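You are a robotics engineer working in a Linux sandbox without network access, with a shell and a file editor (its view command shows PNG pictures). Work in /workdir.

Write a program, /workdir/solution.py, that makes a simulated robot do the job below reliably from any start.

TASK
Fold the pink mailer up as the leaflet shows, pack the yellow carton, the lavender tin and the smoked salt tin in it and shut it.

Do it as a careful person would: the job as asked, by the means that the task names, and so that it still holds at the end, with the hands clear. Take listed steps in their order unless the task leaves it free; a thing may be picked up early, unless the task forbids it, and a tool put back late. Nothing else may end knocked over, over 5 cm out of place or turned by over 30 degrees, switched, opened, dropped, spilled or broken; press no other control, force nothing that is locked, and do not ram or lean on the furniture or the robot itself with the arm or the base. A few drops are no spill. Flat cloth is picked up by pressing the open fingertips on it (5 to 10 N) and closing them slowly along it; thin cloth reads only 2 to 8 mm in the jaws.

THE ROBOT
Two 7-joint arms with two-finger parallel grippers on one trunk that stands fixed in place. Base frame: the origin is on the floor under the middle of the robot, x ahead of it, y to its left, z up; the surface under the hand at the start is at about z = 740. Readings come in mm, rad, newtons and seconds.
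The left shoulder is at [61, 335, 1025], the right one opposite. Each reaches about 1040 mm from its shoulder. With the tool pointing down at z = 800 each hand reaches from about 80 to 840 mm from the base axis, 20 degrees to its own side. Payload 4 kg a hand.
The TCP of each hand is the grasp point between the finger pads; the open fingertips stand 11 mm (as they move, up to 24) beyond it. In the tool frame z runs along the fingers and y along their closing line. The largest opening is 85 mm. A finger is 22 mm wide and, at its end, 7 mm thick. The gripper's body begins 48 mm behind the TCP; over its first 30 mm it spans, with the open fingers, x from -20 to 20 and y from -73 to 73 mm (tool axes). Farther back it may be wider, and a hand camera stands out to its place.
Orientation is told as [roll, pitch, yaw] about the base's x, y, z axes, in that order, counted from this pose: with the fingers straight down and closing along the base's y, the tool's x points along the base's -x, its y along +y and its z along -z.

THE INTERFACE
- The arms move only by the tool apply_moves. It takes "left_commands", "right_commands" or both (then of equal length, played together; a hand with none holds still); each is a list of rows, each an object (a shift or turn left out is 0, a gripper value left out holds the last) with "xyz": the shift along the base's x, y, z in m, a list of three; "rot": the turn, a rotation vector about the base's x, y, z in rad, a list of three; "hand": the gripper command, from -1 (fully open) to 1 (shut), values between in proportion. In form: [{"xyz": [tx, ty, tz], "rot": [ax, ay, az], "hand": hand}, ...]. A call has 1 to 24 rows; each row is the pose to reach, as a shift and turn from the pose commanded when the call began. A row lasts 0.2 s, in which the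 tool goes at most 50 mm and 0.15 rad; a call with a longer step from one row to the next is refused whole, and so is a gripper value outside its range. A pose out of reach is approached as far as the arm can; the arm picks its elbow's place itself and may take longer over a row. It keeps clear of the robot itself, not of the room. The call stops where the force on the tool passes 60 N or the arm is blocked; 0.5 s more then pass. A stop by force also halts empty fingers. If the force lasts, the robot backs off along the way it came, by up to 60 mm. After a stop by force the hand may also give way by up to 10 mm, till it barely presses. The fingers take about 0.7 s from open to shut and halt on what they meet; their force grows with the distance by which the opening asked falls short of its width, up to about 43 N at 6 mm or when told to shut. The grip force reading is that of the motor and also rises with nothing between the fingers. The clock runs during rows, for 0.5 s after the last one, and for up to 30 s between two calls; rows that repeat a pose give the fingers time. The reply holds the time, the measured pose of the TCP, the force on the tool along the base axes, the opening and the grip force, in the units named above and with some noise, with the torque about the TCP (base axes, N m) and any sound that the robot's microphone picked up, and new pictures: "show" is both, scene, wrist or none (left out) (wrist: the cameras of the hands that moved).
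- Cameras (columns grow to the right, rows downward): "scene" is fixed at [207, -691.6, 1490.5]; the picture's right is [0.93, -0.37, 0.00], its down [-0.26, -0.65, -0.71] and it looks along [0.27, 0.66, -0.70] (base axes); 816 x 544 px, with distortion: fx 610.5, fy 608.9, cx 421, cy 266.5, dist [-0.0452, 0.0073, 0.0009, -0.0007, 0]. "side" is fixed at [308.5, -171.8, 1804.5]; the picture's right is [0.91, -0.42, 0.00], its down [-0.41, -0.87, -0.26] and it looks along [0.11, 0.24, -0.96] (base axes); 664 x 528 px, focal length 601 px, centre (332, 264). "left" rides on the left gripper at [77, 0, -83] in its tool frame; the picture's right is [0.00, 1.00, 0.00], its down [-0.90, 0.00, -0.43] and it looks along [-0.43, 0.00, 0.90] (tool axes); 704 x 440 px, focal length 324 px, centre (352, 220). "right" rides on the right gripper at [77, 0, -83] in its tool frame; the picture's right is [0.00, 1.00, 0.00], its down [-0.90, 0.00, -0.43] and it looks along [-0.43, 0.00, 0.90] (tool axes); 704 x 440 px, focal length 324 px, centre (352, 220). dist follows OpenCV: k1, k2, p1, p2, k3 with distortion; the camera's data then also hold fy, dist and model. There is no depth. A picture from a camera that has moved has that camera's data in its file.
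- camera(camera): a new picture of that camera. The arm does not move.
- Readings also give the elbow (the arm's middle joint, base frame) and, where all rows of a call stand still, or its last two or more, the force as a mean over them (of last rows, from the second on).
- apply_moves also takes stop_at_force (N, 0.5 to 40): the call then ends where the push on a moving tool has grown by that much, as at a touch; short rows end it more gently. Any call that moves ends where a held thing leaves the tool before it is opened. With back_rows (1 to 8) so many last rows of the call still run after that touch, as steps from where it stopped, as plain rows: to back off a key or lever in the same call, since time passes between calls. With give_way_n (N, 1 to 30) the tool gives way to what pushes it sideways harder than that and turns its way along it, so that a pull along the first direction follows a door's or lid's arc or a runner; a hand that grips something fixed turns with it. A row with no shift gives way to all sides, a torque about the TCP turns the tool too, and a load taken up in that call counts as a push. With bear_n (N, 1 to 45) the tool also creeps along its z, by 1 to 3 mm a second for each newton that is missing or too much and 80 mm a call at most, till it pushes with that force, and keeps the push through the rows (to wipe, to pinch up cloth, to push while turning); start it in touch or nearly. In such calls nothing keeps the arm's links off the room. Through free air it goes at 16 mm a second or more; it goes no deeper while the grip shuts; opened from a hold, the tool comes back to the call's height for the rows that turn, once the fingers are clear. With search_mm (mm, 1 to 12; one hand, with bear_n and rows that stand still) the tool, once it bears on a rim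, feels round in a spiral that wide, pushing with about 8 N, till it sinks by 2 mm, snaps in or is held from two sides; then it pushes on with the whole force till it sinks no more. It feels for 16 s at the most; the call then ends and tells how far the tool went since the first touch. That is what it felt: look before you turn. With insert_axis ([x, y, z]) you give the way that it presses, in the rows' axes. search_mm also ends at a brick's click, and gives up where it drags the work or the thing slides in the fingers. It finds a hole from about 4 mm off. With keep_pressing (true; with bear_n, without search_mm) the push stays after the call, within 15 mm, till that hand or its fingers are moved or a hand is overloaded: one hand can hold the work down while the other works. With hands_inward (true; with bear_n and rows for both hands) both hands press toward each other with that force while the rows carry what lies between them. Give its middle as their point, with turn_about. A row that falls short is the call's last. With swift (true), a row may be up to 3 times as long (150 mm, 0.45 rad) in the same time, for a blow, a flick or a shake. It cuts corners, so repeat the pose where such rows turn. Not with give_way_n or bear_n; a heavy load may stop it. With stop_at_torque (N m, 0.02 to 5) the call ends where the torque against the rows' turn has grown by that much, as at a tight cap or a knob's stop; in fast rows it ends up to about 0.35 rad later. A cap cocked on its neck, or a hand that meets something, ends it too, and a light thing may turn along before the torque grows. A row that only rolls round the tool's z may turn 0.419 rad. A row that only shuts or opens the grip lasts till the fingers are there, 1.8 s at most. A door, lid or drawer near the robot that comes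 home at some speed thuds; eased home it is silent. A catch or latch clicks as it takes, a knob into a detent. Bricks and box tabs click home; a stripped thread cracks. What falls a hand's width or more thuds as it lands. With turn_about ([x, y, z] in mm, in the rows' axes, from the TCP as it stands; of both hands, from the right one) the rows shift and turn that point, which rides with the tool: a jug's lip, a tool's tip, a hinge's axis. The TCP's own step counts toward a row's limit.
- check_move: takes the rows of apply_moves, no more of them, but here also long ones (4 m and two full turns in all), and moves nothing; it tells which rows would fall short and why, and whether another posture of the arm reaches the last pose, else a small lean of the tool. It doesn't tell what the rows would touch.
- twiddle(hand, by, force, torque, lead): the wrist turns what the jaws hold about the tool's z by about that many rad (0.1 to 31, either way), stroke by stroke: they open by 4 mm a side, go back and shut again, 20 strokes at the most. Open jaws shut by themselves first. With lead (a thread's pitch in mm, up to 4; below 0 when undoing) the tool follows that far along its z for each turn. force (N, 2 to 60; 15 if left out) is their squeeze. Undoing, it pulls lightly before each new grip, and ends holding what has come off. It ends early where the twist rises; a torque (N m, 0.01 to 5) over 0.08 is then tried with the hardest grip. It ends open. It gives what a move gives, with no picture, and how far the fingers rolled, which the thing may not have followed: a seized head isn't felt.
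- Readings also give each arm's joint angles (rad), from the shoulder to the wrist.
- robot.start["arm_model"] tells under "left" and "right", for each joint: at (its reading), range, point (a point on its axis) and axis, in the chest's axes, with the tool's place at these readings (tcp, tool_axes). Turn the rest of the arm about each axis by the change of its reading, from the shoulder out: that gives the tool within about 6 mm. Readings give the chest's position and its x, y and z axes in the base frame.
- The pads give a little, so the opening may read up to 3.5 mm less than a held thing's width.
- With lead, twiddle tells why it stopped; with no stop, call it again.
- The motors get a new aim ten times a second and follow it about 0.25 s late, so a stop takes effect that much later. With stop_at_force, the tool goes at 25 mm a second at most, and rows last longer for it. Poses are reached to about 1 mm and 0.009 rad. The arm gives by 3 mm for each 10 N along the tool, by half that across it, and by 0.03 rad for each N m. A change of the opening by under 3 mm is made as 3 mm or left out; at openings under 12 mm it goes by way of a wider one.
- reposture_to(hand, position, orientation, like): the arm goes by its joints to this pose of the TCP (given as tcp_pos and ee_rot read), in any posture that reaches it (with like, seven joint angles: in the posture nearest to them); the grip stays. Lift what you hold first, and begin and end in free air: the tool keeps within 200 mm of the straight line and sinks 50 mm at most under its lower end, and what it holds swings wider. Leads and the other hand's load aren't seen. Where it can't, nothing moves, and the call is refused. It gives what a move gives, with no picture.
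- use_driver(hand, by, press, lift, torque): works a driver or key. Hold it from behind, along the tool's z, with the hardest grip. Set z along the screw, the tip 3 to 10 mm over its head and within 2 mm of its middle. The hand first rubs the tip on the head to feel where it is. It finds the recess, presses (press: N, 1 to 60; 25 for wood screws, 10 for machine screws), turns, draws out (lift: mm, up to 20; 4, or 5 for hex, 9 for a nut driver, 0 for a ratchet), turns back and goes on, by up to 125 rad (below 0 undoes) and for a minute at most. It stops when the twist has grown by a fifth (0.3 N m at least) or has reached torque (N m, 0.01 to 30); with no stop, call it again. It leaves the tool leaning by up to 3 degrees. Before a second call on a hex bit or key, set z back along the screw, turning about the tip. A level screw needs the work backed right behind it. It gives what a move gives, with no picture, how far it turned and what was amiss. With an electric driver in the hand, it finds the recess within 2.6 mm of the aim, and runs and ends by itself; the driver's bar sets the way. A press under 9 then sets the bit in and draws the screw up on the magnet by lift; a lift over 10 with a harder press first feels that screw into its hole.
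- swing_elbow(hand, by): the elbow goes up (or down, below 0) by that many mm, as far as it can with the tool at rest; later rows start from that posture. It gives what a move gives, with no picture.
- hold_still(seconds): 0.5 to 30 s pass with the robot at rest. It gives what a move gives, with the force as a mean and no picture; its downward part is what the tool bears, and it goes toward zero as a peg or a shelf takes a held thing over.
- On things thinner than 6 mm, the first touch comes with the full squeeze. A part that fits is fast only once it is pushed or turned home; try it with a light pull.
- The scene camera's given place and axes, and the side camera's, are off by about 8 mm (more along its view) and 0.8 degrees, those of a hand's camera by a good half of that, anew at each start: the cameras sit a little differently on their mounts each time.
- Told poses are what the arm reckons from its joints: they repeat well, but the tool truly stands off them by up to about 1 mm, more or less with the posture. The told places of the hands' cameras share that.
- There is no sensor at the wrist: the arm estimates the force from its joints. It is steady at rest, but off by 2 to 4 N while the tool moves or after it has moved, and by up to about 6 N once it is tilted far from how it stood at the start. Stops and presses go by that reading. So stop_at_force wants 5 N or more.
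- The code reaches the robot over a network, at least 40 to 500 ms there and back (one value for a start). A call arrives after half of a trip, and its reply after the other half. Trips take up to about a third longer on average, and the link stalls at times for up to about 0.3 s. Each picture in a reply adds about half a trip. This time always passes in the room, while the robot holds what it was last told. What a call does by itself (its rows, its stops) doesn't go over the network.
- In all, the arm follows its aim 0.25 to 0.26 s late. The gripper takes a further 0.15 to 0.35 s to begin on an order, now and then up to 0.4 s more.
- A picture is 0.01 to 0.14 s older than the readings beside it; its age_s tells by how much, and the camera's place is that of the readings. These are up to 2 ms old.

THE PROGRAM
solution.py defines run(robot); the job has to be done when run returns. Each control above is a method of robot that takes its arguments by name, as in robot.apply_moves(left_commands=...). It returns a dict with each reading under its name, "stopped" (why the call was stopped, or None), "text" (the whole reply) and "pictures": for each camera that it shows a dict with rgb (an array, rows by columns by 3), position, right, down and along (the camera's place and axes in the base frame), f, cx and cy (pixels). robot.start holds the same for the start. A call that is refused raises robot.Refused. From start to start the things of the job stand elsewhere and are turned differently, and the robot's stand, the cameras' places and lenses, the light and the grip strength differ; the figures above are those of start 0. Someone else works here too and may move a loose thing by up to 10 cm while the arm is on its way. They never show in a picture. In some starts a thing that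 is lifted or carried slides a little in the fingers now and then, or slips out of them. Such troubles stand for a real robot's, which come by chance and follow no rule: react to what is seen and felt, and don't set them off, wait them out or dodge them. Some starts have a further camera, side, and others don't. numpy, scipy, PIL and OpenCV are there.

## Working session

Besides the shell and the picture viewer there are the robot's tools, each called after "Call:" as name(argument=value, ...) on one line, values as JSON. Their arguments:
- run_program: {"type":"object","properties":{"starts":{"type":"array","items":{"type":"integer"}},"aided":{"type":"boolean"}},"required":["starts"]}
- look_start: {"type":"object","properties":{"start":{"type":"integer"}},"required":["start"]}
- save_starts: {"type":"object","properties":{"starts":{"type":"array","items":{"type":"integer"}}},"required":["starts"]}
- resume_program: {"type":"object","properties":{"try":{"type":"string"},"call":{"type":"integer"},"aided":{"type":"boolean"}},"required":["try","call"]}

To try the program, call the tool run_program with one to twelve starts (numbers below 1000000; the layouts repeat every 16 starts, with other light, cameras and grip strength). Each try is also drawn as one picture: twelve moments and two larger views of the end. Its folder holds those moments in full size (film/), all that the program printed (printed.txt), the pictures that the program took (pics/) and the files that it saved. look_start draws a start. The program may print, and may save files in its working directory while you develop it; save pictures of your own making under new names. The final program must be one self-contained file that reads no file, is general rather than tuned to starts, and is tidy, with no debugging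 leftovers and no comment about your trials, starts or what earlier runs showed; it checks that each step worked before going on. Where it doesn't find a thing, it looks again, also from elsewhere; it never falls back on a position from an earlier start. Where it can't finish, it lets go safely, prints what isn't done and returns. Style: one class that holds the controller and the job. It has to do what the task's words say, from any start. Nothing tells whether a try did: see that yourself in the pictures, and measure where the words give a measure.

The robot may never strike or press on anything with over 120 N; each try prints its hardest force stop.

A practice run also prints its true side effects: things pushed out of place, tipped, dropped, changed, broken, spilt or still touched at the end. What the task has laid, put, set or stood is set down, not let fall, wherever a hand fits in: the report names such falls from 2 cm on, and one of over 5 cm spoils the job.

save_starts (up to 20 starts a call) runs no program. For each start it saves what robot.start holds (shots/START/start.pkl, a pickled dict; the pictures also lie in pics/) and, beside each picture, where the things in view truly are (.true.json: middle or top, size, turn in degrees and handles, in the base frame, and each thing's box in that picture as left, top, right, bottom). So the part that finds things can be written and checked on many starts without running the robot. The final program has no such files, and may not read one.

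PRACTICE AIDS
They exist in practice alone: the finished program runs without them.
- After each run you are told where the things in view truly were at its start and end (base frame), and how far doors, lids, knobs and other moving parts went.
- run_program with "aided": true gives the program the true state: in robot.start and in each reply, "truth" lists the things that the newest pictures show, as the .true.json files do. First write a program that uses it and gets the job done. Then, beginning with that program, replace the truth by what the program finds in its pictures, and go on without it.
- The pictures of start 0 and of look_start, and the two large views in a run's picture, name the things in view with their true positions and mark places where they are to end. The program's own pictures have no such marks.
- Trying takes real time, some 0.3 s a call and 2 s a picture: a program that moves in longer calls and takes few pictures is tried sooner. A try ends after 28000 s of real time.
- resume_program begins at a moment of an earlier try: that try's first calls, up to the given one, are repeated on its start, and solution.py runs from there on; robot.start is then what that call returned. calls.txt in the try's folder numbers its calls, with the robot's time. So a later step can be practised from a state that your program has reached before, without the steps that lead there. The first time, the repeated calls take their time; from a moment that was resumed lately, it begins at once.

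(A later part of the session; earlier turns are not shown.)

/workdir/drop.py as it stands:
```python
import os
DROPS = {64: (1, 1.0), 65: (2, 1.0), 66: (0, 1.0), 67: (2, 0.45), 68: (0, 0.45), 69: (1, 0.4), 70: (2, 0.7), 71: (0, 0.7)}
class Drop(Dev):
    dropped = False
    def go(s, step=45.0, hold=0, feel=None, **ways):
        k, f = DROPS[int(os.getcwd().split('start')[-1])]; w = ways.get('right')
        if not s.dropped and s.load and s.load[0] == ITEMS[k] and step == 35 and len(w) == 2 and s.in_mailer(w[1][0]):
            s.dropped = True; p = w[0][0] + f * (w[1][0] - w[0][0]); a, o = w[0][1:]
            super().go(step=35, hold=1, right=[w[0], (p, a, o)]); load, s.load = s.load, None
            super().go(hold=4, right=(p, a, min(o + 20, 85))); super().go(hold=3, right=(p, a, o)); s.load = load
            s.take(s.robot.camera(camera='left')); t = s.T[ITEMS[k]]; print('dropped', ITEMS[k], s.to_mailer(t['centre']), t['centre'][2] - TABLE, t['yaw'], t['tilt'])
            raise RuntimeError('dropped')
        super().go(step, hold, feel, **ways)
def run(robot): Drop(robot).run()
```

```bash
cd /workdir && ls && cat mk.sh && wc -l p0.py p1.py p2.py p3.py p4.py dev.py drop.py && cat p0.py
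```

```text
dev.py
drop.py
dry.py
e.py
ev.py
exp.py
fs.py
geo.py
job.py
lk.py
mk.sh
mont.py
old
p0.py
p1.py
p2.py
p3.py
p4.py
pics
runs
shots
solution.py
start0
t1.py
t2.py
v
viz.py
vt.py
#!/bin/bash
# mk.sh        -> job.py and solution.py (final form)
# mk.sh dev [STOP_AFTER] -> solution.py with logging, state saving and resume
cd /workdir
( cat p0.py; echo; cat p1.py; echo; cat p2.py; echo; cat p3.py p4.py ) > job.py
if [ "$1" = dev ]; then ( cat job.py; echo "STOP_AFTER = '$2'"; cat dev.py ) > solution.py; else cp job.py solution.py; fi
python3 -c "import ast;ast.parse(open('solution.py').read())"
  191 p0.py
  265 p1.py
  219 p2.py
  403 p3.py
  285 p4.py
   69 dev.py
   14 drop.py
 1446 total
"""Fold the pink mailer, pack the yellow carton and the two tins in it and shut it.

Lengths are in mm, angles in degrees.  Fingertip places are told in the mailer's frame: the origin is
on the table under the middle of its floor, X runs to the right along the front wall, Y toward the
back wall and the lid, Z up.  The mailer is followed with a model of hinged panels that is fitted to
the pictures of the hand cameras.
"""
import re
from contextlib import suppress

import cv2
import numpy as np
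from scipy.spatial.transform import Rotation

TABLE = 740.0
BOARD = 3.0
EX, EY, EZ = np.eye(3)
TOOL_DOWN = np.diag([-1.0, 1.0, -1.0])
SIDES = {'left': -1, 'right': 1}
OTHER = {'left': 'right', 'right': 'left'}
POSE = ('x', 'y', 'yaw')
ITEMS = ('yellow carton', 'lavender tin', 'smoked salt tin')
EAR_FOLDED = 72.0
# How far a hand camera may sit off its mount (shift, turn) and the hand off its told place (shift).
MOUNT = {(hand, k): spread for hand in SIDES for k, spread in enumerate([5] * 3 + [0.5] * 3 + [0.6] * 3)}


def unit(v):
    v = np.asarray(v, float)
    return v / np.linalg.norm(v)


def turn(axis, angle):
    """Rotation matrix about a unit axis."""
    return cv2.Rodrigues(np.asarray(axis, float) * np.radians(angle))[0]


def polar(angle):
    return np.array([np.cos(np.radians(angle)), np.sin(np.radians(angle))])


def wrap(angle, period=360.0):
    return (angle + period / 2) % period - period / 2


def tip_length(opening):
    """How far the fingertips stand beyond the TCP at this opening."""
    return np.sqrt(57.5 ** 2 - (opening / 2 - 5.7) ** 2) - 33.4


def lean(toward, angle, camera):
    """Tool axes with the wrist leaning toward one level direction and the camera facing another."""
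    z = -np.array([*(unit(toward) * polar(angle)[1]), polar(angle)[0]])
    x = np.array([*camera, 0.0])
    x = unit(x - z * (x @ z))
    return np.column_stack([x, np.cross(z, x), z])


def split_axes(axes, side):
    """Tool axes as a tilt (two values) and a heading of the camera that stays within the wrist's travel."""
    across = np.cross(-EZ, axes[:, 2])
    tilt = across * np.arctan2(np.linalg.norm(across), -axes[2, 2]) / max(np.linalg.norm(across), 1e-9)
    camera = cv2.Rodrigues(-tilt)[0] @ axes[:, 0]
    heading = np.degrees(np.arctan2(camera[1], camera[0]))
    return np.array([*np.degrees(tilt[:2]), wrap(heading - 45 * side) + 45 * side])


def join_axes(angles):
    return cv2.Rodrigues(np.radians([*angles[:2], 0]))[0] @ turn(EZ, angles[2] + 180) @ TOOL_DOWN


def side_point(side, outer, top, inner, along):
    """A point on the outside of an inner side wall, this far from its fold, at these three fold angles."""
    x, z = ((88, 1.5) + 61 * polar(outer) + 6.5 * polar(outer + top) + along * polar(outer + top + inner)
            + 1.5 * polar(outer + top + inner - 90))
    return np.array([side * x, 0, z])


def lid_point(lid, along, tuck=0.0, down=0.0):
    """Y and Z of a point on the outside of the lid or, with tuck and down, of its tuck flap."""
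    return (54, 62.5) + along * polar(90 + lid) + down * polar(90 + lid + tuck) + 1.5 * polar(lid + tuck)


def blank_panels():
    """The flat blank: name -> (parent, point on the hinge, hinge axis, convex outline)."""
    panels = {
        'floor': (None, (0, 0), (1, 0), [(-88, -54), (88, -54), (88, 54), (-88, 54)]),
        'front': ('floor', (0, -54), (-1, 0), [(-85, -115), (85, -115), (85, -54), (-85, -54)]),
        'back': ('floor', (0, 54), (1, 0), [(-85, 54), (85, 54), (85, 115), (-85, 115)]),
        'lid': ('back', (0, 115), (1, 0), [(-77.5, 115), (77.5, 115), (77.5, 219.5), (-77.5, 219.5)]),
        'tuck': ('lid', (0, 219.5), (1, 0), [(-72.5, 219.5), (72.5, 219.5), (72.5, 258), (66.3, 268.6), (55.5, 274.5),
                                             (-55.5, 274.5), (-66.3, 268.6), (-72.5, 258)])}
    for side, s in SIDES.items():
        for name, parent, outline in (
                ('front ear', 'front', [(85, -113), (109.5, -112), (135, -97), (135, -57.5), (85, -57.5)]),
                ('back ear', 'back', [(85, 57.5), (135, 57.5), (135, 97), (109.5, 112), (85, 113)]),
                ('outer', 'floor', [(88, -55.5), (149.2, -55.5), (149.2, 55.5), (88, 55.5)]),
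                ('top', side + ' outer', [(149.2, -51.3), (156, -51.3), (156, 51.3), (149.2, 51.3)]),
                ('inner', side + ' top', [(156, -51.3), (215.5, -48.7), (215.5, 48.7), (156, 51.3)]),
                ('wing', 'lid', [(77.5, 117), (90, 120), (101, 126.7), (111.3, 137), (121.5, 150), (129.3, 162),
                                 (129.3, 195.3), (77.5, 213.3)])):
            panels[side + ' ' + name] = (parent, (s * outline[0][0], 0), (0, -s),
                                         [(s * x, y) for x, y in outline][::s])
    return {name: (parent, np.array([*point, BOARD / 2]), np.array([*axis, 0.0]), np.array(outline, float))
            for name, (parent, point, axis, outline) in panels.items()}


PANELS = blank_panels()
FOLDS = tuple(PANELS)[1:]


def panel_shapes():
    """Per panel its corners, its bounding planes and which of these are pink (faces and folds, but not
    cut edges); and points along all edges as rows of panel index, place and direction."""
    corners = np.zeros((len(PANELS), 16, 3))
    planes = np.zeros((len(PANELS), 10, 4), np.float32)
    pink = np.ones((len(PANELS), 10), bool)
    samples = []
    for i, (name, (_, _, _, outline)) in enumerate(PANELS.items()):
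        hinges = [(point[:2], axis[:2]) for child, (parent, point, axis, _) in PANELS.items()
                  if parent and name in (child, parent)]
        corners[i] = [(*outline[k % len(outline)], z) for k in range(8) for z in (0, BOARD)]
        planes[i] = (0, 0, -1, 0)
        planes[i, 9] = (0, 0, 1, BOARD)
        for k, (a, b) in enumerate(zip(outline, np.roll(outline, -1, 0))):
            along = unit(b - a)
            normal = np.array([along[1], -along[0]])
            planes[i, k] = (*normal, 0, normal @ a)
            pink[i, k] = any(abs(normal @ axis) < 0.01 and abs(normal @ (a - point)) < 1 for point, axis in hinges)
            count = int(np.linalg.norm(b - a) / 7) + 1
            samples += [(i, *(a + (b - a) * (j + 0.5) / count), z, *along, 0)
                        for j in range(count) for z in (0, BOARD)]
    return corners, planes, pink, np.array(samples)


CORNERS, PLANES, PLANE_IS_PINK, EDGE_POINTS = panel_shapes()


def panel_frames(model):
    """Rotations and shifts that take the panels from the flat blank to their places in the base frame."""
    frames = {'floor': (turn(EZ, model['yaw']), np.array([model['x'], model['y'], TABLE]))}
    for name in FOLDS:
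        parent, point, axis, _ = PANELS[name]
        rot, shift = frames[parent]
        fold = turn(axis, model[name])
        frames[name] = rot @ fold, shift + rot @ (point - fold @ point)
    return np.array([f[0] for f in frames.values()]), np.array([f[1] for f in frames.values()])


def panel_corners(model):
    rots, shifts = panel_frames(model)
    return CORNERS @ rots.transpose(0, 2, 1) + shifts[:, None]


def cast_rays(origin, rays, frames):
    """Where each ray first meets the mailer, in ray lengths, and whether it is pink there."""
    rots, shifts = frames
    normals = PLANES[..., :3] @ rots.transpose(0, 2, 1)
    room = (PLANES[..., 3] - np.einsum('pkj,pj->pk', normals, origin - shifts)).astype(np.float32)
    slope = normals.astype(np.float32) @ rays.T.astype(np.float32) + np.float32(1e-9)
    reach = room[..., None] / slope
    entry = np.where(slope < 0, reach, -np.inf)
    first = entry.max(1)
    first[(first <= 0) | (first > np.where(slope > 0, reach, np.inf).min(1))] = np.inf
    panel, ray = first.argmin(0), np.arange(len(rays))
    depth = first[panel, ray]
    return depth, np.isfinite(depth) & PLANE_IS_PINK[panel, entry[panel, :, ray].argmax(1)]


def clip_convex(points, heights):
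    """Points that span the part of a convex body above a plane, from its points' heights over that plane."""
    above = heights > 0
    share = heights[above, None] / (heights[above, None] - heights[~above])
    cuts = points[above, None] + share[..., None] * (points[~above] - points[above, None])
    return np.vstack([points[above], cuts.reshape(-1, 3)])


def rectangle(length, width):
    return np.array([(-1, -1), (1, -1), (1, 1), (-1, 1)]) * (length / 2, width / 2)


CIRCLE = np.array([polar(a) for a in range(0, 360, 10)])
# Per thing: outlines from above, height, period of its yaw, ranges of log(red / green) and log(blue / green).
THINGS = {
    'blank': ([panel[3] for panel in PANELS.values()], BOARD, 360, (0.16, 1.2), (-0.3, 0.2)),
    'tray': ([rectangle(150, 260)], 8, 180, (0.4, 1.3), (-1.6, -0.33)),
    'yellow carton': ([rectangle(80, 36)], 22, 180, (-0.03, 0.33), (-3.0, -0.55)),
    'lavender tin': ([CIRCLE * 23.5], 25, 1, (0.05, 1.2), (0.2, 2.0)),
    'smoked salt tin': ([CIRCLE * 23.5], 25, 1, (-2.0, -0.14), (-1.0, 0.1))}
```

```bash
cd /workdir && cat p1.py
```

```text
class MailerJob:
    """Arm control, vision and the steps of the job."""

    def __init__(self, robot):
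        self.robot = robot
        self.reply = robot.start
        self.room_cameras = [name for name in robot.start['pictures'] if name not in SIDES]
        self.model = dict.fromkeys(POSE + FOLDS + tuple(MOUNT), 0.0)
        self.loose = set()      # folds that are free to spring, and so are measured at each look
        self.locked = set()     # side walls that have clicked home
        self.load = None        # the item in the right hand, with the waypoint at which it was gripped
        self.tray = None        # place and yaw
        self.items = {}         # name -> last known place and yaw
        self.set_down = set()   # items that the hand has set down in the mailer
        self.span = None        # x range of the table that the flat blank has shown to be free
        self.clicks = 0         # heard since the work on the present side wall began
        self.aim = {}           # hand -> commanded TCP, tool axes and opening
        for hand in SIDES:
            self.aim[hand] = (*self.tool_pose(hand), min(self.reply[hand + '_opening'], 85.0))

    # ---------------------------------------------------------------- vision

    def picture(self, name):
        self.take(self.robot.camera(camera=name))
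        return self.make_view(name, self.reply['pictures'][name])

    def room_pictures(self):
        return [self.picture(name) for name in self.room_cameras]

    def make_view(self, name, picture):
        """A picture with its white-balanced colours, how pink each pixel is and what the arms hide."""
        smooth = cv2.GaussianBlur(np.float32(picture['rgb']), (0, 0), 0.7)
        logs = np.log(smooth + 12)
        red, blue = logs[..., 0] - logs[..., 1], logs[..., 2] - logs[..., 1]
        grey = (abs(red) < 0.16) & (abs(blue) < 0.16) & (logs[..., 1] > 4.6)
        if grey.mean() > 0.03:
            red, blue = red - np.median(red[grey]), blue - np.median(blue[grey])
        pink = np.clip((red + 0.6 * np.minimum(blue, 0)) / 0.28, 0, 1)
        pink *= np.clip((blue + 0.42) / 0.12, 0, 1) * np.clip((0.3 - blue) / 0.12, 0, 1)
        view = dict(name=name, smooth=smooth, red=red, blue=blue, pink=pink,
                    position=np.array(picture['position'], float),
                    axes=np.array([picture['right'], picture['down'], picture['along']], float),
                    focal=picture['f'], centre=np.array([picture['cx'], picture['cy']], float))
        hidden = np.zeros(pink.shape, np.uint8)
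        position, axes = self.camera_pose(view, self.model)
        for part in self.arm_parts():
            shown = clip_convex(part, (part - position) @ axes[2] - 25)
            if len(shown):
                cv2.fillConvexPoly(hidden, cv2.convexHull(self.project(view, shown, self.model).astype(np.int32)), 1)
        view['hidden'] = cv2.dilate(hidden & (pink < 0.6), np.ones((7, 7))).astype(bool)
        vote = np.where(view['hidden'], 0, np.clip(4 * pink - 2, -1, 1)).astype(np.float32)
        view['votes'] = cv2.resize(vote, None, fx=0.25, fy=0.25, interpolation=cv2.INTER_AREA)
        return view

    def arm_parts(self):
        """Convex bodies, as points, that cover the grippers and the arms."""
        ball = np.array([(*(np.cos(b) * polar(a)), np.sin(b)) for a in range(0, 360, 45) for b in (-1.1, 0, 1.1)])
        parts = []
        for hand, side in SIDES.items():
            tcp, axes = self.tool_pose(hand)
            half = self.reply[hand + '_opening'] / 2
            tip = tip_length(2 * half) + 2
            pieces = [[(40, 96, -24, 24, -122, -84)], [(30, 75, -45, 45, -182, -134)], [(-58, 0, -20, 20, -126, -84)],
                      [(-22, 22, -64, 64, -85, -48)]]
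            for s in (-1, 1):
                pieces += [[(-13, 13, s * (half - 2), s * (half + 15), tip - 44, tip)],
                           [(-20, 20, s * (half - 2), s * (half + 30), tip - 52, tip - 40),
                            (-20, 20, s * 10, s * (64 + half / 4), -70, -55)]]
            parts += [tcp + np.array([(x, y, z) for box in piece for x in box[:2] for y in box[2:4] for z in box[4:]])
                      @ axes.T for piece in pieces]
            joints = (tcp - 120 * axes[:, 2], tcp - 310 * axes[:, 2], self.reply[hand + '_elbow'], (60, -330 * side, 1025))
            radii = (42, 56, 60, 62)
            parts += [np.vstack([ball * radii[k] + joints[k], ball * radii[k + 1] + joints[k + 1]]) for k in range(3)]
        return parts

    @staticmethod
    def camera_pose(view, model):
        """A camera's place and axes, set right by what the model knows of its mount."""
        if view['name'] not in SIDES:
            return view['position'], view['axes']
        mount = np.array([model[view['name'], k] for k in range(9)])
        return (view['position'] + mount[:3] @ view['axes'] + mount[6:],
                cv2.Rodrigues(np.radians(mount[3:6]))[0] @ view['axes'])

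    def project(self, view, points, model):
        position, axes = self.camera_pose(view, model)
        p = (points - position) @ axes.T
        return view['centre'] + view['focal'] * p[..., :2] / np.maximum(p[..., 2:], 10.0)

    def rays(self, view, pixels, model):
        """The camera's place, and rays through the pixels that are 1 long in the line of sight."""
        position, axes = self.camera_pose(view, model)
        flat = (np.atleast_2d(pixels) - view['centre']) / view['focal']
        return position, flat @ axes[:2] + axes[2]

    def sample(self, view, image, points):
        """An image's values where a two-dimensional array of points shows in it; 0 outside."""
        return cv2.remap(np.float32(image), np.float32(self.project(view, points, self.model)), None, cv2.INTER_LINEAR)

    def overlap(self, views, model):
        """How much more pink than not pink the model's silhouette covers."""
        corners, total = panel_corners(model), 0.0
        for view in views:
            mask = np.zeros(view['votes'].shape, np.uint8)
            for panel in (self.project(view, corners, model) - 1.5) * 4:
                cv2.fillConvexPoly(mask, cv2.convexHull(panel.astype(np.int32)), 1, cv2.LINE_8, 4)
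            total += view['votes'][mask > 0].sum()
        return total

    def match_silhouette(self, views, model, steps, rounds=4):
        """Pattern search for the best overlap; steps holds the first step of each free value."""
        best = self.overlap(views, model)
        for scale in 0.5 ** np.arange(rounds):
            for _ in range(12):
                before = best
                for key, step in steps.items():
                    for change in (step * scale, -step * scale):
                        trial = {**model, key: model[key] + change}
                        score = self.overlap(views, trial)
                        if score > best + 1:
                            model, best = trial, score
                            break
                if best == before:
                    break
        return model, best

    def find_edges(self, view, model, radius):
        """Edge points of the model that should show as a step from pink to not pink, each with the step
        found near it: rows of EDGE_POINTS, pixels found, outward normals, strengths and shifts."""
        frames = panel_frames(model)
        index = EDGE_POINTS[:, 0].astype(int)
        points = np.einsum('nij,nj->ni', frames[0][index], EDGE_POINTS[:, 1:4]) + frames[1][index]
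        pixels = self.project(view, points, model)
        along = self.project(view, points + np.einsum('nij,nj->ni', frames[0][index], EDGE_POINTS[:, 4:]), model)
        along -= pixels
        position, axes = self.camera_pose(view, model)
        depth = (points - position) @ axes[2]
        size = np.array(view['pink'].shape[::-1])
        rows = np.flatnonzero((depth > 40) & (pixels > 5).all(1) & (pixels < size - 6).all(1))
        rows = rows[~view['hidden'][tuple(pixels[rows].round().astype(int).T[::-1])]]
        rows = rows[cast_rays(*self.rays(view, pixels[rows], model), frames)[0] > depth[rows] - 0.5]
        along = along[rows] / np.maximum(np.linalg.norm(along[rows], axis=1, keepdims=True), 1e-6)
        normals = along[:, ::-1] * (1, -1)
        ahead, behind = (cast_rays(*self.rays(view, pixels[rows] + s * normals, model), frames)[1] for s in (2, -2))
        step = ahead != behind
        rows, along, normals = rows[step], along[step], (normals * np.where(behind, 1, -1)[:, None])[step]
        if not len(rows):
            return rows, along, normals, np.zeros(0), np.zeros(0)
        offsets = np.arange(-radius - 3.0, radius + 4.0)
        grid = pixels[rows, None] + offsets[:, None] * normals[:, None]
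        profile = sum(cv2.remap(view['pink'], np.float32(grid + s * along[:, None]), None, cv2.INTER_LINEAR,
                                borderMode=cv2.BORDER_REPLICATE) for s in (-2, 0, 2)) / 3
        fall = (profile[:, :-4] + profile[:, 1:-3] - profile[:, 3:-1] - profile[:, 4:]) / 2
        peak = (fall * np.exp(-(offsets[2:-2] / radius) ** 2 / 2))[:, 1:-1].argmax(1) + 1
        left, strength, right = (fall[np.arange(len(rows)), peak + k] for k in (-1, 0, 1))
        shift = offsets[peak + 2] + np.clip((right - left) / np.maximum(4 * strength - 2 * (left + right), 1e-3), -1, 1)
        return rows, pixels[rows] + shift[:, None] * normals, normals, strength, shift

    def edge_support(self, views, model, radius=4):
        """Which panel each expected edge point belongs to, and how well it was found (0 to 1)."""
        found = [self.find_edges(view, model, radius) for view in views]
        rows, strength, shift = (np.concatenate([f[k] for f in found]) for k in (0, 3, 4))
        return EDGE_POINTS[rows, 0], np.clip(strength / 0.35, 0, 1) * np.exp(-(shift / radius) ** 2)

    def match_edges(self, views, model, spread, radii=(12, 8, 5, 3, 3)):
        """Robust fit of the model to the edges; spread tells how far each free value may be off."""
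        keys = list(spread)
        start = np.array([model[key] for key in keys])
        weight = 1 / np.array([spread[key] for key in keys], float)
        for radius in radii:
            found = [self.find_edges(view, model, radius) for view in views]

            def misfit(trial):
                rots, shifts = panel_frames(trial)
                errors = []
                for view, (rows, pixels, normals, _, _) in zip(views, found):
                    index = EDGE_POINTS[rows, 0].astype(int)
                    points = np.einsum('nij,nj->ni', rots[index], EDGE_POINTS[rows, 1:4]) + shifts[index]
                    errors.append(((self.project(view, points, trial) - pixels) * normals).sum(1))
                return np.concatenate(errors)

            error = misfit(model)
            slopes = np.column_stack([(misfit({**model, key: model[key] + 0.05}) - error) / 0.05 for key in keys])
            trust = np.clip((np.concatenate([f[3] for f in found]) - 0.15) / 0.3, 0, 1) / 4
            now = np.array([model[key] for key in keys])
            change = np.zeros(len(keys))
            for width in np.array([1, 0.6, 0.4, 0.3, 0.3]) * radius:
                weighted = slopes.T * trust / (1 + ((error + slopes @ change) / width) ** 2) ** 2
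                change = -np.linalg.solve(weighted @ slopes + np.diag(weight ** 2),
                                          weighted @ error + weight ** 2 * (now - start))
            model = {**model, **dict(zip(keys, now + change))}
        return model

    def scan_fold(self, views, model, name, low, high):
        """The angle of one fold, within a range, that suits the edges and the silhouette best."""
        def score(angle):
            trial = {**model, name: angle}
            return (self.edge_support(views, trial, 6)[1] - 0.45).sum() + self.overlap(views, trial) / 40
        swing = abs(panel_corners({**model, name: model[name] + 1}) - panel_corners(model)).max()
        step = min(6 / swing, 7)
        best = max(np.arange(low, high + step / 2, step), key=score)
        return {**model, name: max(best + np.array([-1, 0, 1]) * step / 3, key=score)}

    def rough_place(self, views, name, near=None):
        """Place and yaw at which a thing's colour fills its outline best, seen from above, on the whole table
        or near a place; None if nowhere."""
        outlines, height, period, red, blue = THINGS[name]
        cell = 4.0
        low, high = ((60, -700), (1000, 760)) if near is None else (near[:2] - 220, near[:2] + 220)
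        x, y = np.meshgrid(np.arange(low[0], high[0], cell), np.arange(low[1], high[1], cell))
        level = np.dstack([x, y, np.full_like(x, TABLE + min(height, 18))])
        votes, seen = 0, 1e-3
        for view in views:
            mask = (red[0] < view['red']) & (view['red'] < red[1]) & (blue[0] < view['blue']) & (view['blue'] < blue[1])
            mask = cv2.morphologyEx(np.uint8(mask), cv2.MORPH_CLOSE, np.ones((3, 3)))
            if name != 'blank':
                for contour in cv2.findContours(mask, cv2.RETR_EXTERNAL, cv2.CHAIN_APPROX_SIMPLE)[0]:
                    cv2.fillConvexPoly(mask, cv2.convexHull(contour), 1)
            weight = self.sample(view, ~view['hidden'], level) * (3 if view['name'] in SIDES else 1)
            votes = votes + weight * (2.5 * self.sample(view, mask, level) - 0.5)
            seen = seen + weight
        votes = np.clip(votes / seen, -0.5, 1)
        half = int(max(np.linalg.norm(outline, axis=1).max() for outline in outlines) / cell) + 7
        best, best_score = None, 0.45
        for yaw in range(0, period, 5):
            inside = np.zeros((2 * half + 1, 2 * half + 1), np.float32)
            for outline in outlines:
                corners = outline @ turn(EZ, yaw)[:2, :2].T / cell + half
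                cv2.fillConvexPoly(inside, np.int32(corners.round()), 1)
            around = cv2.dilate(inside, np.ones((11, 11))) - cv2.dilate(inside, np.ones((3, 3)))
            scores = cv2.filter2D(votes, -1, inside / inside.sum() - around / around.sum(),
                                  borderType=cv2.BORDER_CONSTANT)
            at = np.unravel_index(scores.argmax(), scores.shape)
            if scores[at] > best_score:
                best, best_score = np.array([x[at], y[at], wrap(yaw)]), scores[at]
        return best

    def trace_top(self, view, name, rough):
        """Exact place and yaw of an item from the rim of its top face; None if that doesn't show clearly."""
        top = self.ground(rough) + THINGS[name][1]

        def rim(shape):
            """Points and normals of the rim; shape is the carton's yaw, or the radius of a tin or its label."""
            if 'tin' in name:
                return CIRCLE * shape, CIRCLE
            points = [((x, 18 * s), (0, s)) for x in range(-36, 37, 8) for s in (-1, 1)]
            points += [((40 * s, y), (s, 0)) for y in range(-14, 15, 4) for s in (-1, 1)]
            return (np.array(points) @ turn(EZ, shape)[:2, :2].T).transpose(1, 0, 2)

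        place, shape = rough[:2], 21.5 if 'tin' in name else rough[2]
        for step, count, gap in ((2.0, 8, 2.0), (0.8, 3, 1.2), (0.25, 3, 1.0)):
            steps = np.arange(-count, count + 1) * step
            places = place + np.array([(x, y) for x in steps for y in steps])
            trials = []
            for trial in np.unique(np.clip(shape + steps / 2, 19, 23.5)) if 'tin' in name else shape + steps * 2:
                points, normals = rim(trial)
                inner, outer = (np.insert(places[:, None] + points + s * normals, 2, top, axis=2) for s in (-gap, gap))
                change = self.sample(view, view['smooth'], inner) - self.sample(view, view['smooth'], outer)
                shown = self.sample(view, ~view['hidden'], outer) > 0.99
                contrast = np.sqrt(np.linalg.norm(change, axis=2)) * shown
                k = contrast.mean(1).argmax()
                trials.append((contrast[k].mean(), trial, places[k], (contrast[k] > 4).mean()))
            _, shape, place, clear = max(trials, key=lambda t: t[0])
        return np.array([*place, shape]) if clear > 0.7 else None
```

```bash
cd /workdir && cat p2.py
```

```text
    def ground(self, place):
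        """Height of what an item stands on at this place: the mailer's floor, the tray or the table."""
        if self.in_mailer(place):
            return TABLE + BOARD
        return TABLE + (4 if self.tray_gap(place[:2]) < 0 else 0)

    def in_mailer(self, place):
        return bool((abs(self.to_mailer(place)) < (80, 52)).all())

    def to_mailer(self, place):
        return (np.asarray(place)[:2] - (self.model['x'], self.model['y'])) @ turn(EZ, self.model['yaw'])[:2, :2]

    def tray_gap(self, points):
        """Least distance of level points from the tray's rim, below 0 within it."""
        outside = abs((np.atleast_2d(points) - self.tray[:2]) @ turn(EZ, self.tray[2])[:2, :2]) - (75, 130)
        return (np.linalg.norm(np.maximum(outside, 0), axis=1) + np.minimum(outside.max(1), 0)).min()

    def fit_mailer(self, views, model, folds):
        """The model fitted to the views, and how well it suits them (0 to 1); folds gives the ranges of the
        folds that may have changed a lot."""
        for rough in (True, False, False) if folds else (True,):
            for name in sorted(folds, key=FOLDS.index):
                model = self.scan_fold(views, model, name, *folds[name])
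            if rough:
                model = self.match_silhouette(views, model, dict(x=6, y=6, yaw=2), 3)[0]
            model = self.match_edges(views, model, dict(x=20, y=20, yaw=8, **dict.fromkeys(sorted(self.loose), 5)))
        support = self.edge_support(views, model)[1]
        return model, support.sum() / max(len(support), 60)

    def look(self, *hands, folds=None):
        """Brings the model up to date with new pictures; False if they don't show the mailer as expected."""
        self.loose |= set(folds or ())
        views = [self.picture(hand) for hand in hands]
        model, support = self.fit_mailer(views, self.model, folds or {})
        if support < 0.7:
            wide = {name: (self.model[name] - 42, self.model[name] + 42) for name in self.loose}
            model, support = max((model, support), self.fit_mailer(views, self.model, {**wide, **(folds or {})}),
                                 key=lambda fit: fit[1])
        if support < 0.45:
            return False
        self.model = model
        return True

    def confirm(self, hand):
        """A last look by the hand that is about to work on the mailer."""
        before = self.model
        if not self.look(hand) or np.linalg.norm(self.to_mailer((before['x'], before['y']))) > 12:
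            raise RuntimeError('the mailer is not where it was')

    def inspect(self, folds=None):
        """Looks at the mailer with both hands; if it has gone, finds it from higher up and looks again."""
        for height in (0, 230, 280):
            if height:
                self.go(**{hand: self.lookout(hand, height) for hand in SIDES}, hold=1)
                views = [self.picture(hand) for hand in SIDES] + self.room_pictures()
                starts = [{**self.model, 'x': self.model['x'] + x, 'y': self.model['y'] + y}
                          for x in (-80, 0, 80) for y in (-80, 0, 80)]
                found = [self.match_silhouette(views, start, dict(x=24, y=24, yaw=12)) for start in starts]
                self.model = max(found, key=lambda f: f[1])[0]
            self.go(**{hand: self.lookout(hand) for hand in SIDES}, hold=1)
            self.keep_posture()
            self.resync()
            if self.look(*SIDES, folds=folds):
                return
        raise RuntimeError('the mailer cannot be made out')

    # ---------------------------------------------------------------- motion

    def take(self, reply):
        self.reply = {**self.reply, **reply}
        self.clicks += sum(line.count('click') for line in reply['text'].splitlines() if line.startswith('heard'))

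    def tool_pose(self, hand):
        """The measured TCP and tool axes in the base frame."""
        offset = [self.model[hand, k] for k in (6, 7, 8)]
        return (np.array(self.reply[hand + '_tcp_pos']) + offset,
                Rotation.from_euler('xyz', self.reply[hand + '_ee_rot']).as_matrix() @ TOOL_DOWN)

    def resync(self, hands=SIDES):
        for hand in hands:
            self.aim[hand] = (*self.tool_pose(hand), self.aim[hand][2])

    def gap(self, hand):
        return self.reply[hand + '_opening']

    def push(self, hand):
        return np.linalg.norm(self.reply[hand + '_contact_force'])

    @staticmethod
    def in_base(tip, axes, opening=0.0):
        """A waypoint (TCP, tool axes, opening) from the middle of the fingertips, its height over the table."""
        return np.array(tip, float) + TABLE * EZ - axes[:, 2] * tip_length(opening), axes, opening

    def at(self, tip, axes, opening=0.0):
        """A waypoint from fingertips and tool axes in the mailer's frame."""
        yaw = turn(EZ, self.model['yaw'])
        return self.in_base(yaw @ tip + (self.model['x'], self.model['y'], 0), yaw @ axes, opening)

    def touch(self, point, direction, axes, opening=0.0):
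        """The waypoint at which the fingertip corner that leads in a direction is at a point."""
        corners = np.array([(x, s * (opening / 2 + y), z) for x in (-11, 11) for s in (-1, 1)
                            for y, z in ((4, 0), (13, -8))]) @ axes.T
        lead = corners @ direction
        return self.at(point - corners[lead > lead.max() - 0.05].mean(0), axes, opening)

    def lookout(self, hand, height=150):
        """The waypoint from which a hand's camera looks straight down on its half of the mailer."""
        s, (x, y) = SIDES[hand], np.clip((self.model['x'], self.model['y']), (280, 60), (540, 380))
        return self.in_base((x - 15, y - 150 * s, height), lean((0, -s), 25, (0, s)), 30)

    def round_lid(self, waypoint):
        """The right hand's way to a waypoint; it passes the standing lid and its flat wing well to the side."""
        ends = self.aim['right'], waypoint
        x, y = np.transpose([self.to_mailer(end[0]) for end in ends])
        if y[0] * y[1] > 0 and x.min() > 150:
            return [waypoint]
        shifts = np.outer(np.maximum(260 - x, 0), turn(EZ, self.model['yaw']) @ EX)
        return [(tcp + shift, axes, opening) for (tcp, axes, opening), shift in zip(ends, shifts)] + [waypoint]

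    @staticmethod
    def stretch(hand, waypoint):
        """Distance of the wrist from the shoulder at a waypoint."""
        return np.linalg.norm(waypoint[0] - 310 * waypoint[1][:, 2] - (60, -330 * SIDES[hand], 1025))

    def plan_rows(self, ways, step):
        """Rows along the hands' waypoints, leg by leg in step with each other, and the leg of each row."""
        rows, legs = {hand: [] for hand in ways}, []
        for leg in range(max(map(len, ways.values()))):
            ends, count = {}, 1
            for hand, way in ways.items():
                ends[hand] = [np.array([*tcp, *split_axes(axes, SIDES[hand]), opening]) for tcp, axes, opening
                              in ((rows[hand] or [self.aim[hand]])[-1], way[min(leg, len(way) - 1)])]
                turns = Rotation.from_matrix([join_axes(p[3:6]) for p in np.linspace(*ends[hand], 9)])
                swing = 8 * (turns[1:] * turns[:-1].inv()).magnitude().max()
                count = max(count, np.linalg.norm(ends[hand][1][:3] - ends[hand][0][:3]) / step, swing / 0.145)
            count = int(np.ceil(count - 1e-6))
            legs += [leg] * count
            for hand in ways:
                rows[hand] += [(p[:3], join_axes(p[3:6]), p[6]) for p in np.linspace(*ends[hand], count + 1)[1:]]
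        return rows, legs

    def go(self, step=45.0, hold=0, feel=None, **ways):
        """Moves the hands (left=, right=) through a waypoint or a list of them, at step mm a row at most,
        and rests there for hold rows.  With feel, meeting that force on the way is an error."""
        ways = {hand: way if isinstance(way, list) else [way] for hand, way in ways.items()}
        rows, legs = self.plan_rows(ways, step)
        legs += legs[-1:] * hold
        for first in range(0, len(legs), 24):
            chunk = {hand: (rows[hand] + rows[hand][-1:] * hold)[first:first + 24] for hand in ways}
            options = dict(stop_at_force=feel) if feel else {}
            self.take(self.robot.apply_moves(**options, **{hand + '_commands': [
                dict(xyz=((tcp - self.aim[hand][0]) / 1000).tolist(), hand=1 - round(float(opening), 1) / 42.5,
                     rot=Rotation.from_matrix(axes @ self.aim[hand][1].T).as_rotvec().tolist())
                for tcp, axes, opening in chunk[hand]] for hand in ways}))
            stopped = self.reply['stopped']
            row = re.search(r'row (\d+)', stopped or '')
            done = min(int(row.group(1)), len(legs) - first) if row else 0
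            self.aim.update({hand: chunk[hand][done - 1] for hand in ways})
            rest = {hand: ways.get(hand, [self.aim[hand]]) for hand in SIDES}
            if stopped:
                self.resync()
                if self.load or 'left the tool' not in stopped:
                    raise RuntimeError(stopped)
                # Such a stop also comes when fingers leave the card they press on; it takes both hands' push.
                leg = legs[max(first + done - 2, 0)]
                return self.go(step, hold, feel, **{hand: way[min(leg, len(way) - 1):] for hand, way in rest.items()})
            short = [hand for hand in ways if hand + ' hand out of reach' in self.reply['text'] and self.push(hand) < 8
                     and np.linalg.norm(self.tool_pose(hand)[0] - self.aim[hand][0]) > 2.5]
            self.resync(short)
            if short and first + 24 < len(legs):
                leg = legs[first + 24]
                return self.go(step, hold, feel, **{hand: way[min(leg, len(way) - 1):] for hand, way in ways.items()})

    def wait(self, seconds):
        self.take(self.robot.hold_still(seconds=seconds))

    def press(self, hand, waypoint, least=8.0):
        """Presses on the card with a holding hand and checks that it bears."""
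        self.go(step=11, hold=1, **{hand: waypoint})
        if self.push(hand) < least:
            raise RuntimeError('the %s hand does not hold the mailer down' % hand)

    def bear_down(self, hand, way):
        """Presses on through waypoints, giving the creases time to yield wherever the push grows high."""
        for waypoint in way:
            for _ in range(4):
                if self.push(hand) > 42:
                    self.wait(2)
            self.go(hold=1, **{hand: waypoint})

    def withdraw(self):
        """Puts a held item back, lets go, backs out along the fingers and lifts both hands over the mailer's sides."""
        self.resync()
        if self.load:
            (name, source), self.load = self.load, None
            tcp, axes, opening = self.aim['right']
            high = max(tcp[2], TABLE + 110)
            if self.gap('right') < opening + 3:
                self.items[name] = np.array([*tcp[:2], 0])
            else:
                with suppress(RuntimeError):
                    self.go(right=(np.array([*tcp[:2], high]), axes, opening), step=30)
                    if not self.in_mailer(source[0]):
                        self.go(right=self.round_lid((np.array([*source[0][:2], high]), *source[1:])), step=30)
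                    self.go(right=(source[0] + 15 * EZ, *source[1:]), step=30)
                    self.go(right=source, step=6, hold=1)
        for hand in SIDES:
            for backing in (70, 0):
                self.resync()
                tcp, axes, opening = self.aim[hand]
                opening = min(max(opening, self.gap(hand)) + 16, 85)
                back = tcp - backing * axes[:, 2]
                high = np.array([*back[:2], max(back[2], TABLE + 260)])
                with suppress(RuntimeError):
                    self.go(step=30, **{hand: [(point, axes, opening) for point in (tcp, tcp, tcp, back, high)]})
                    break
        with suppress(RuntimeError):
            self.go(**{hand: self.lookout(hand, 250) for hand in SIDES})
```

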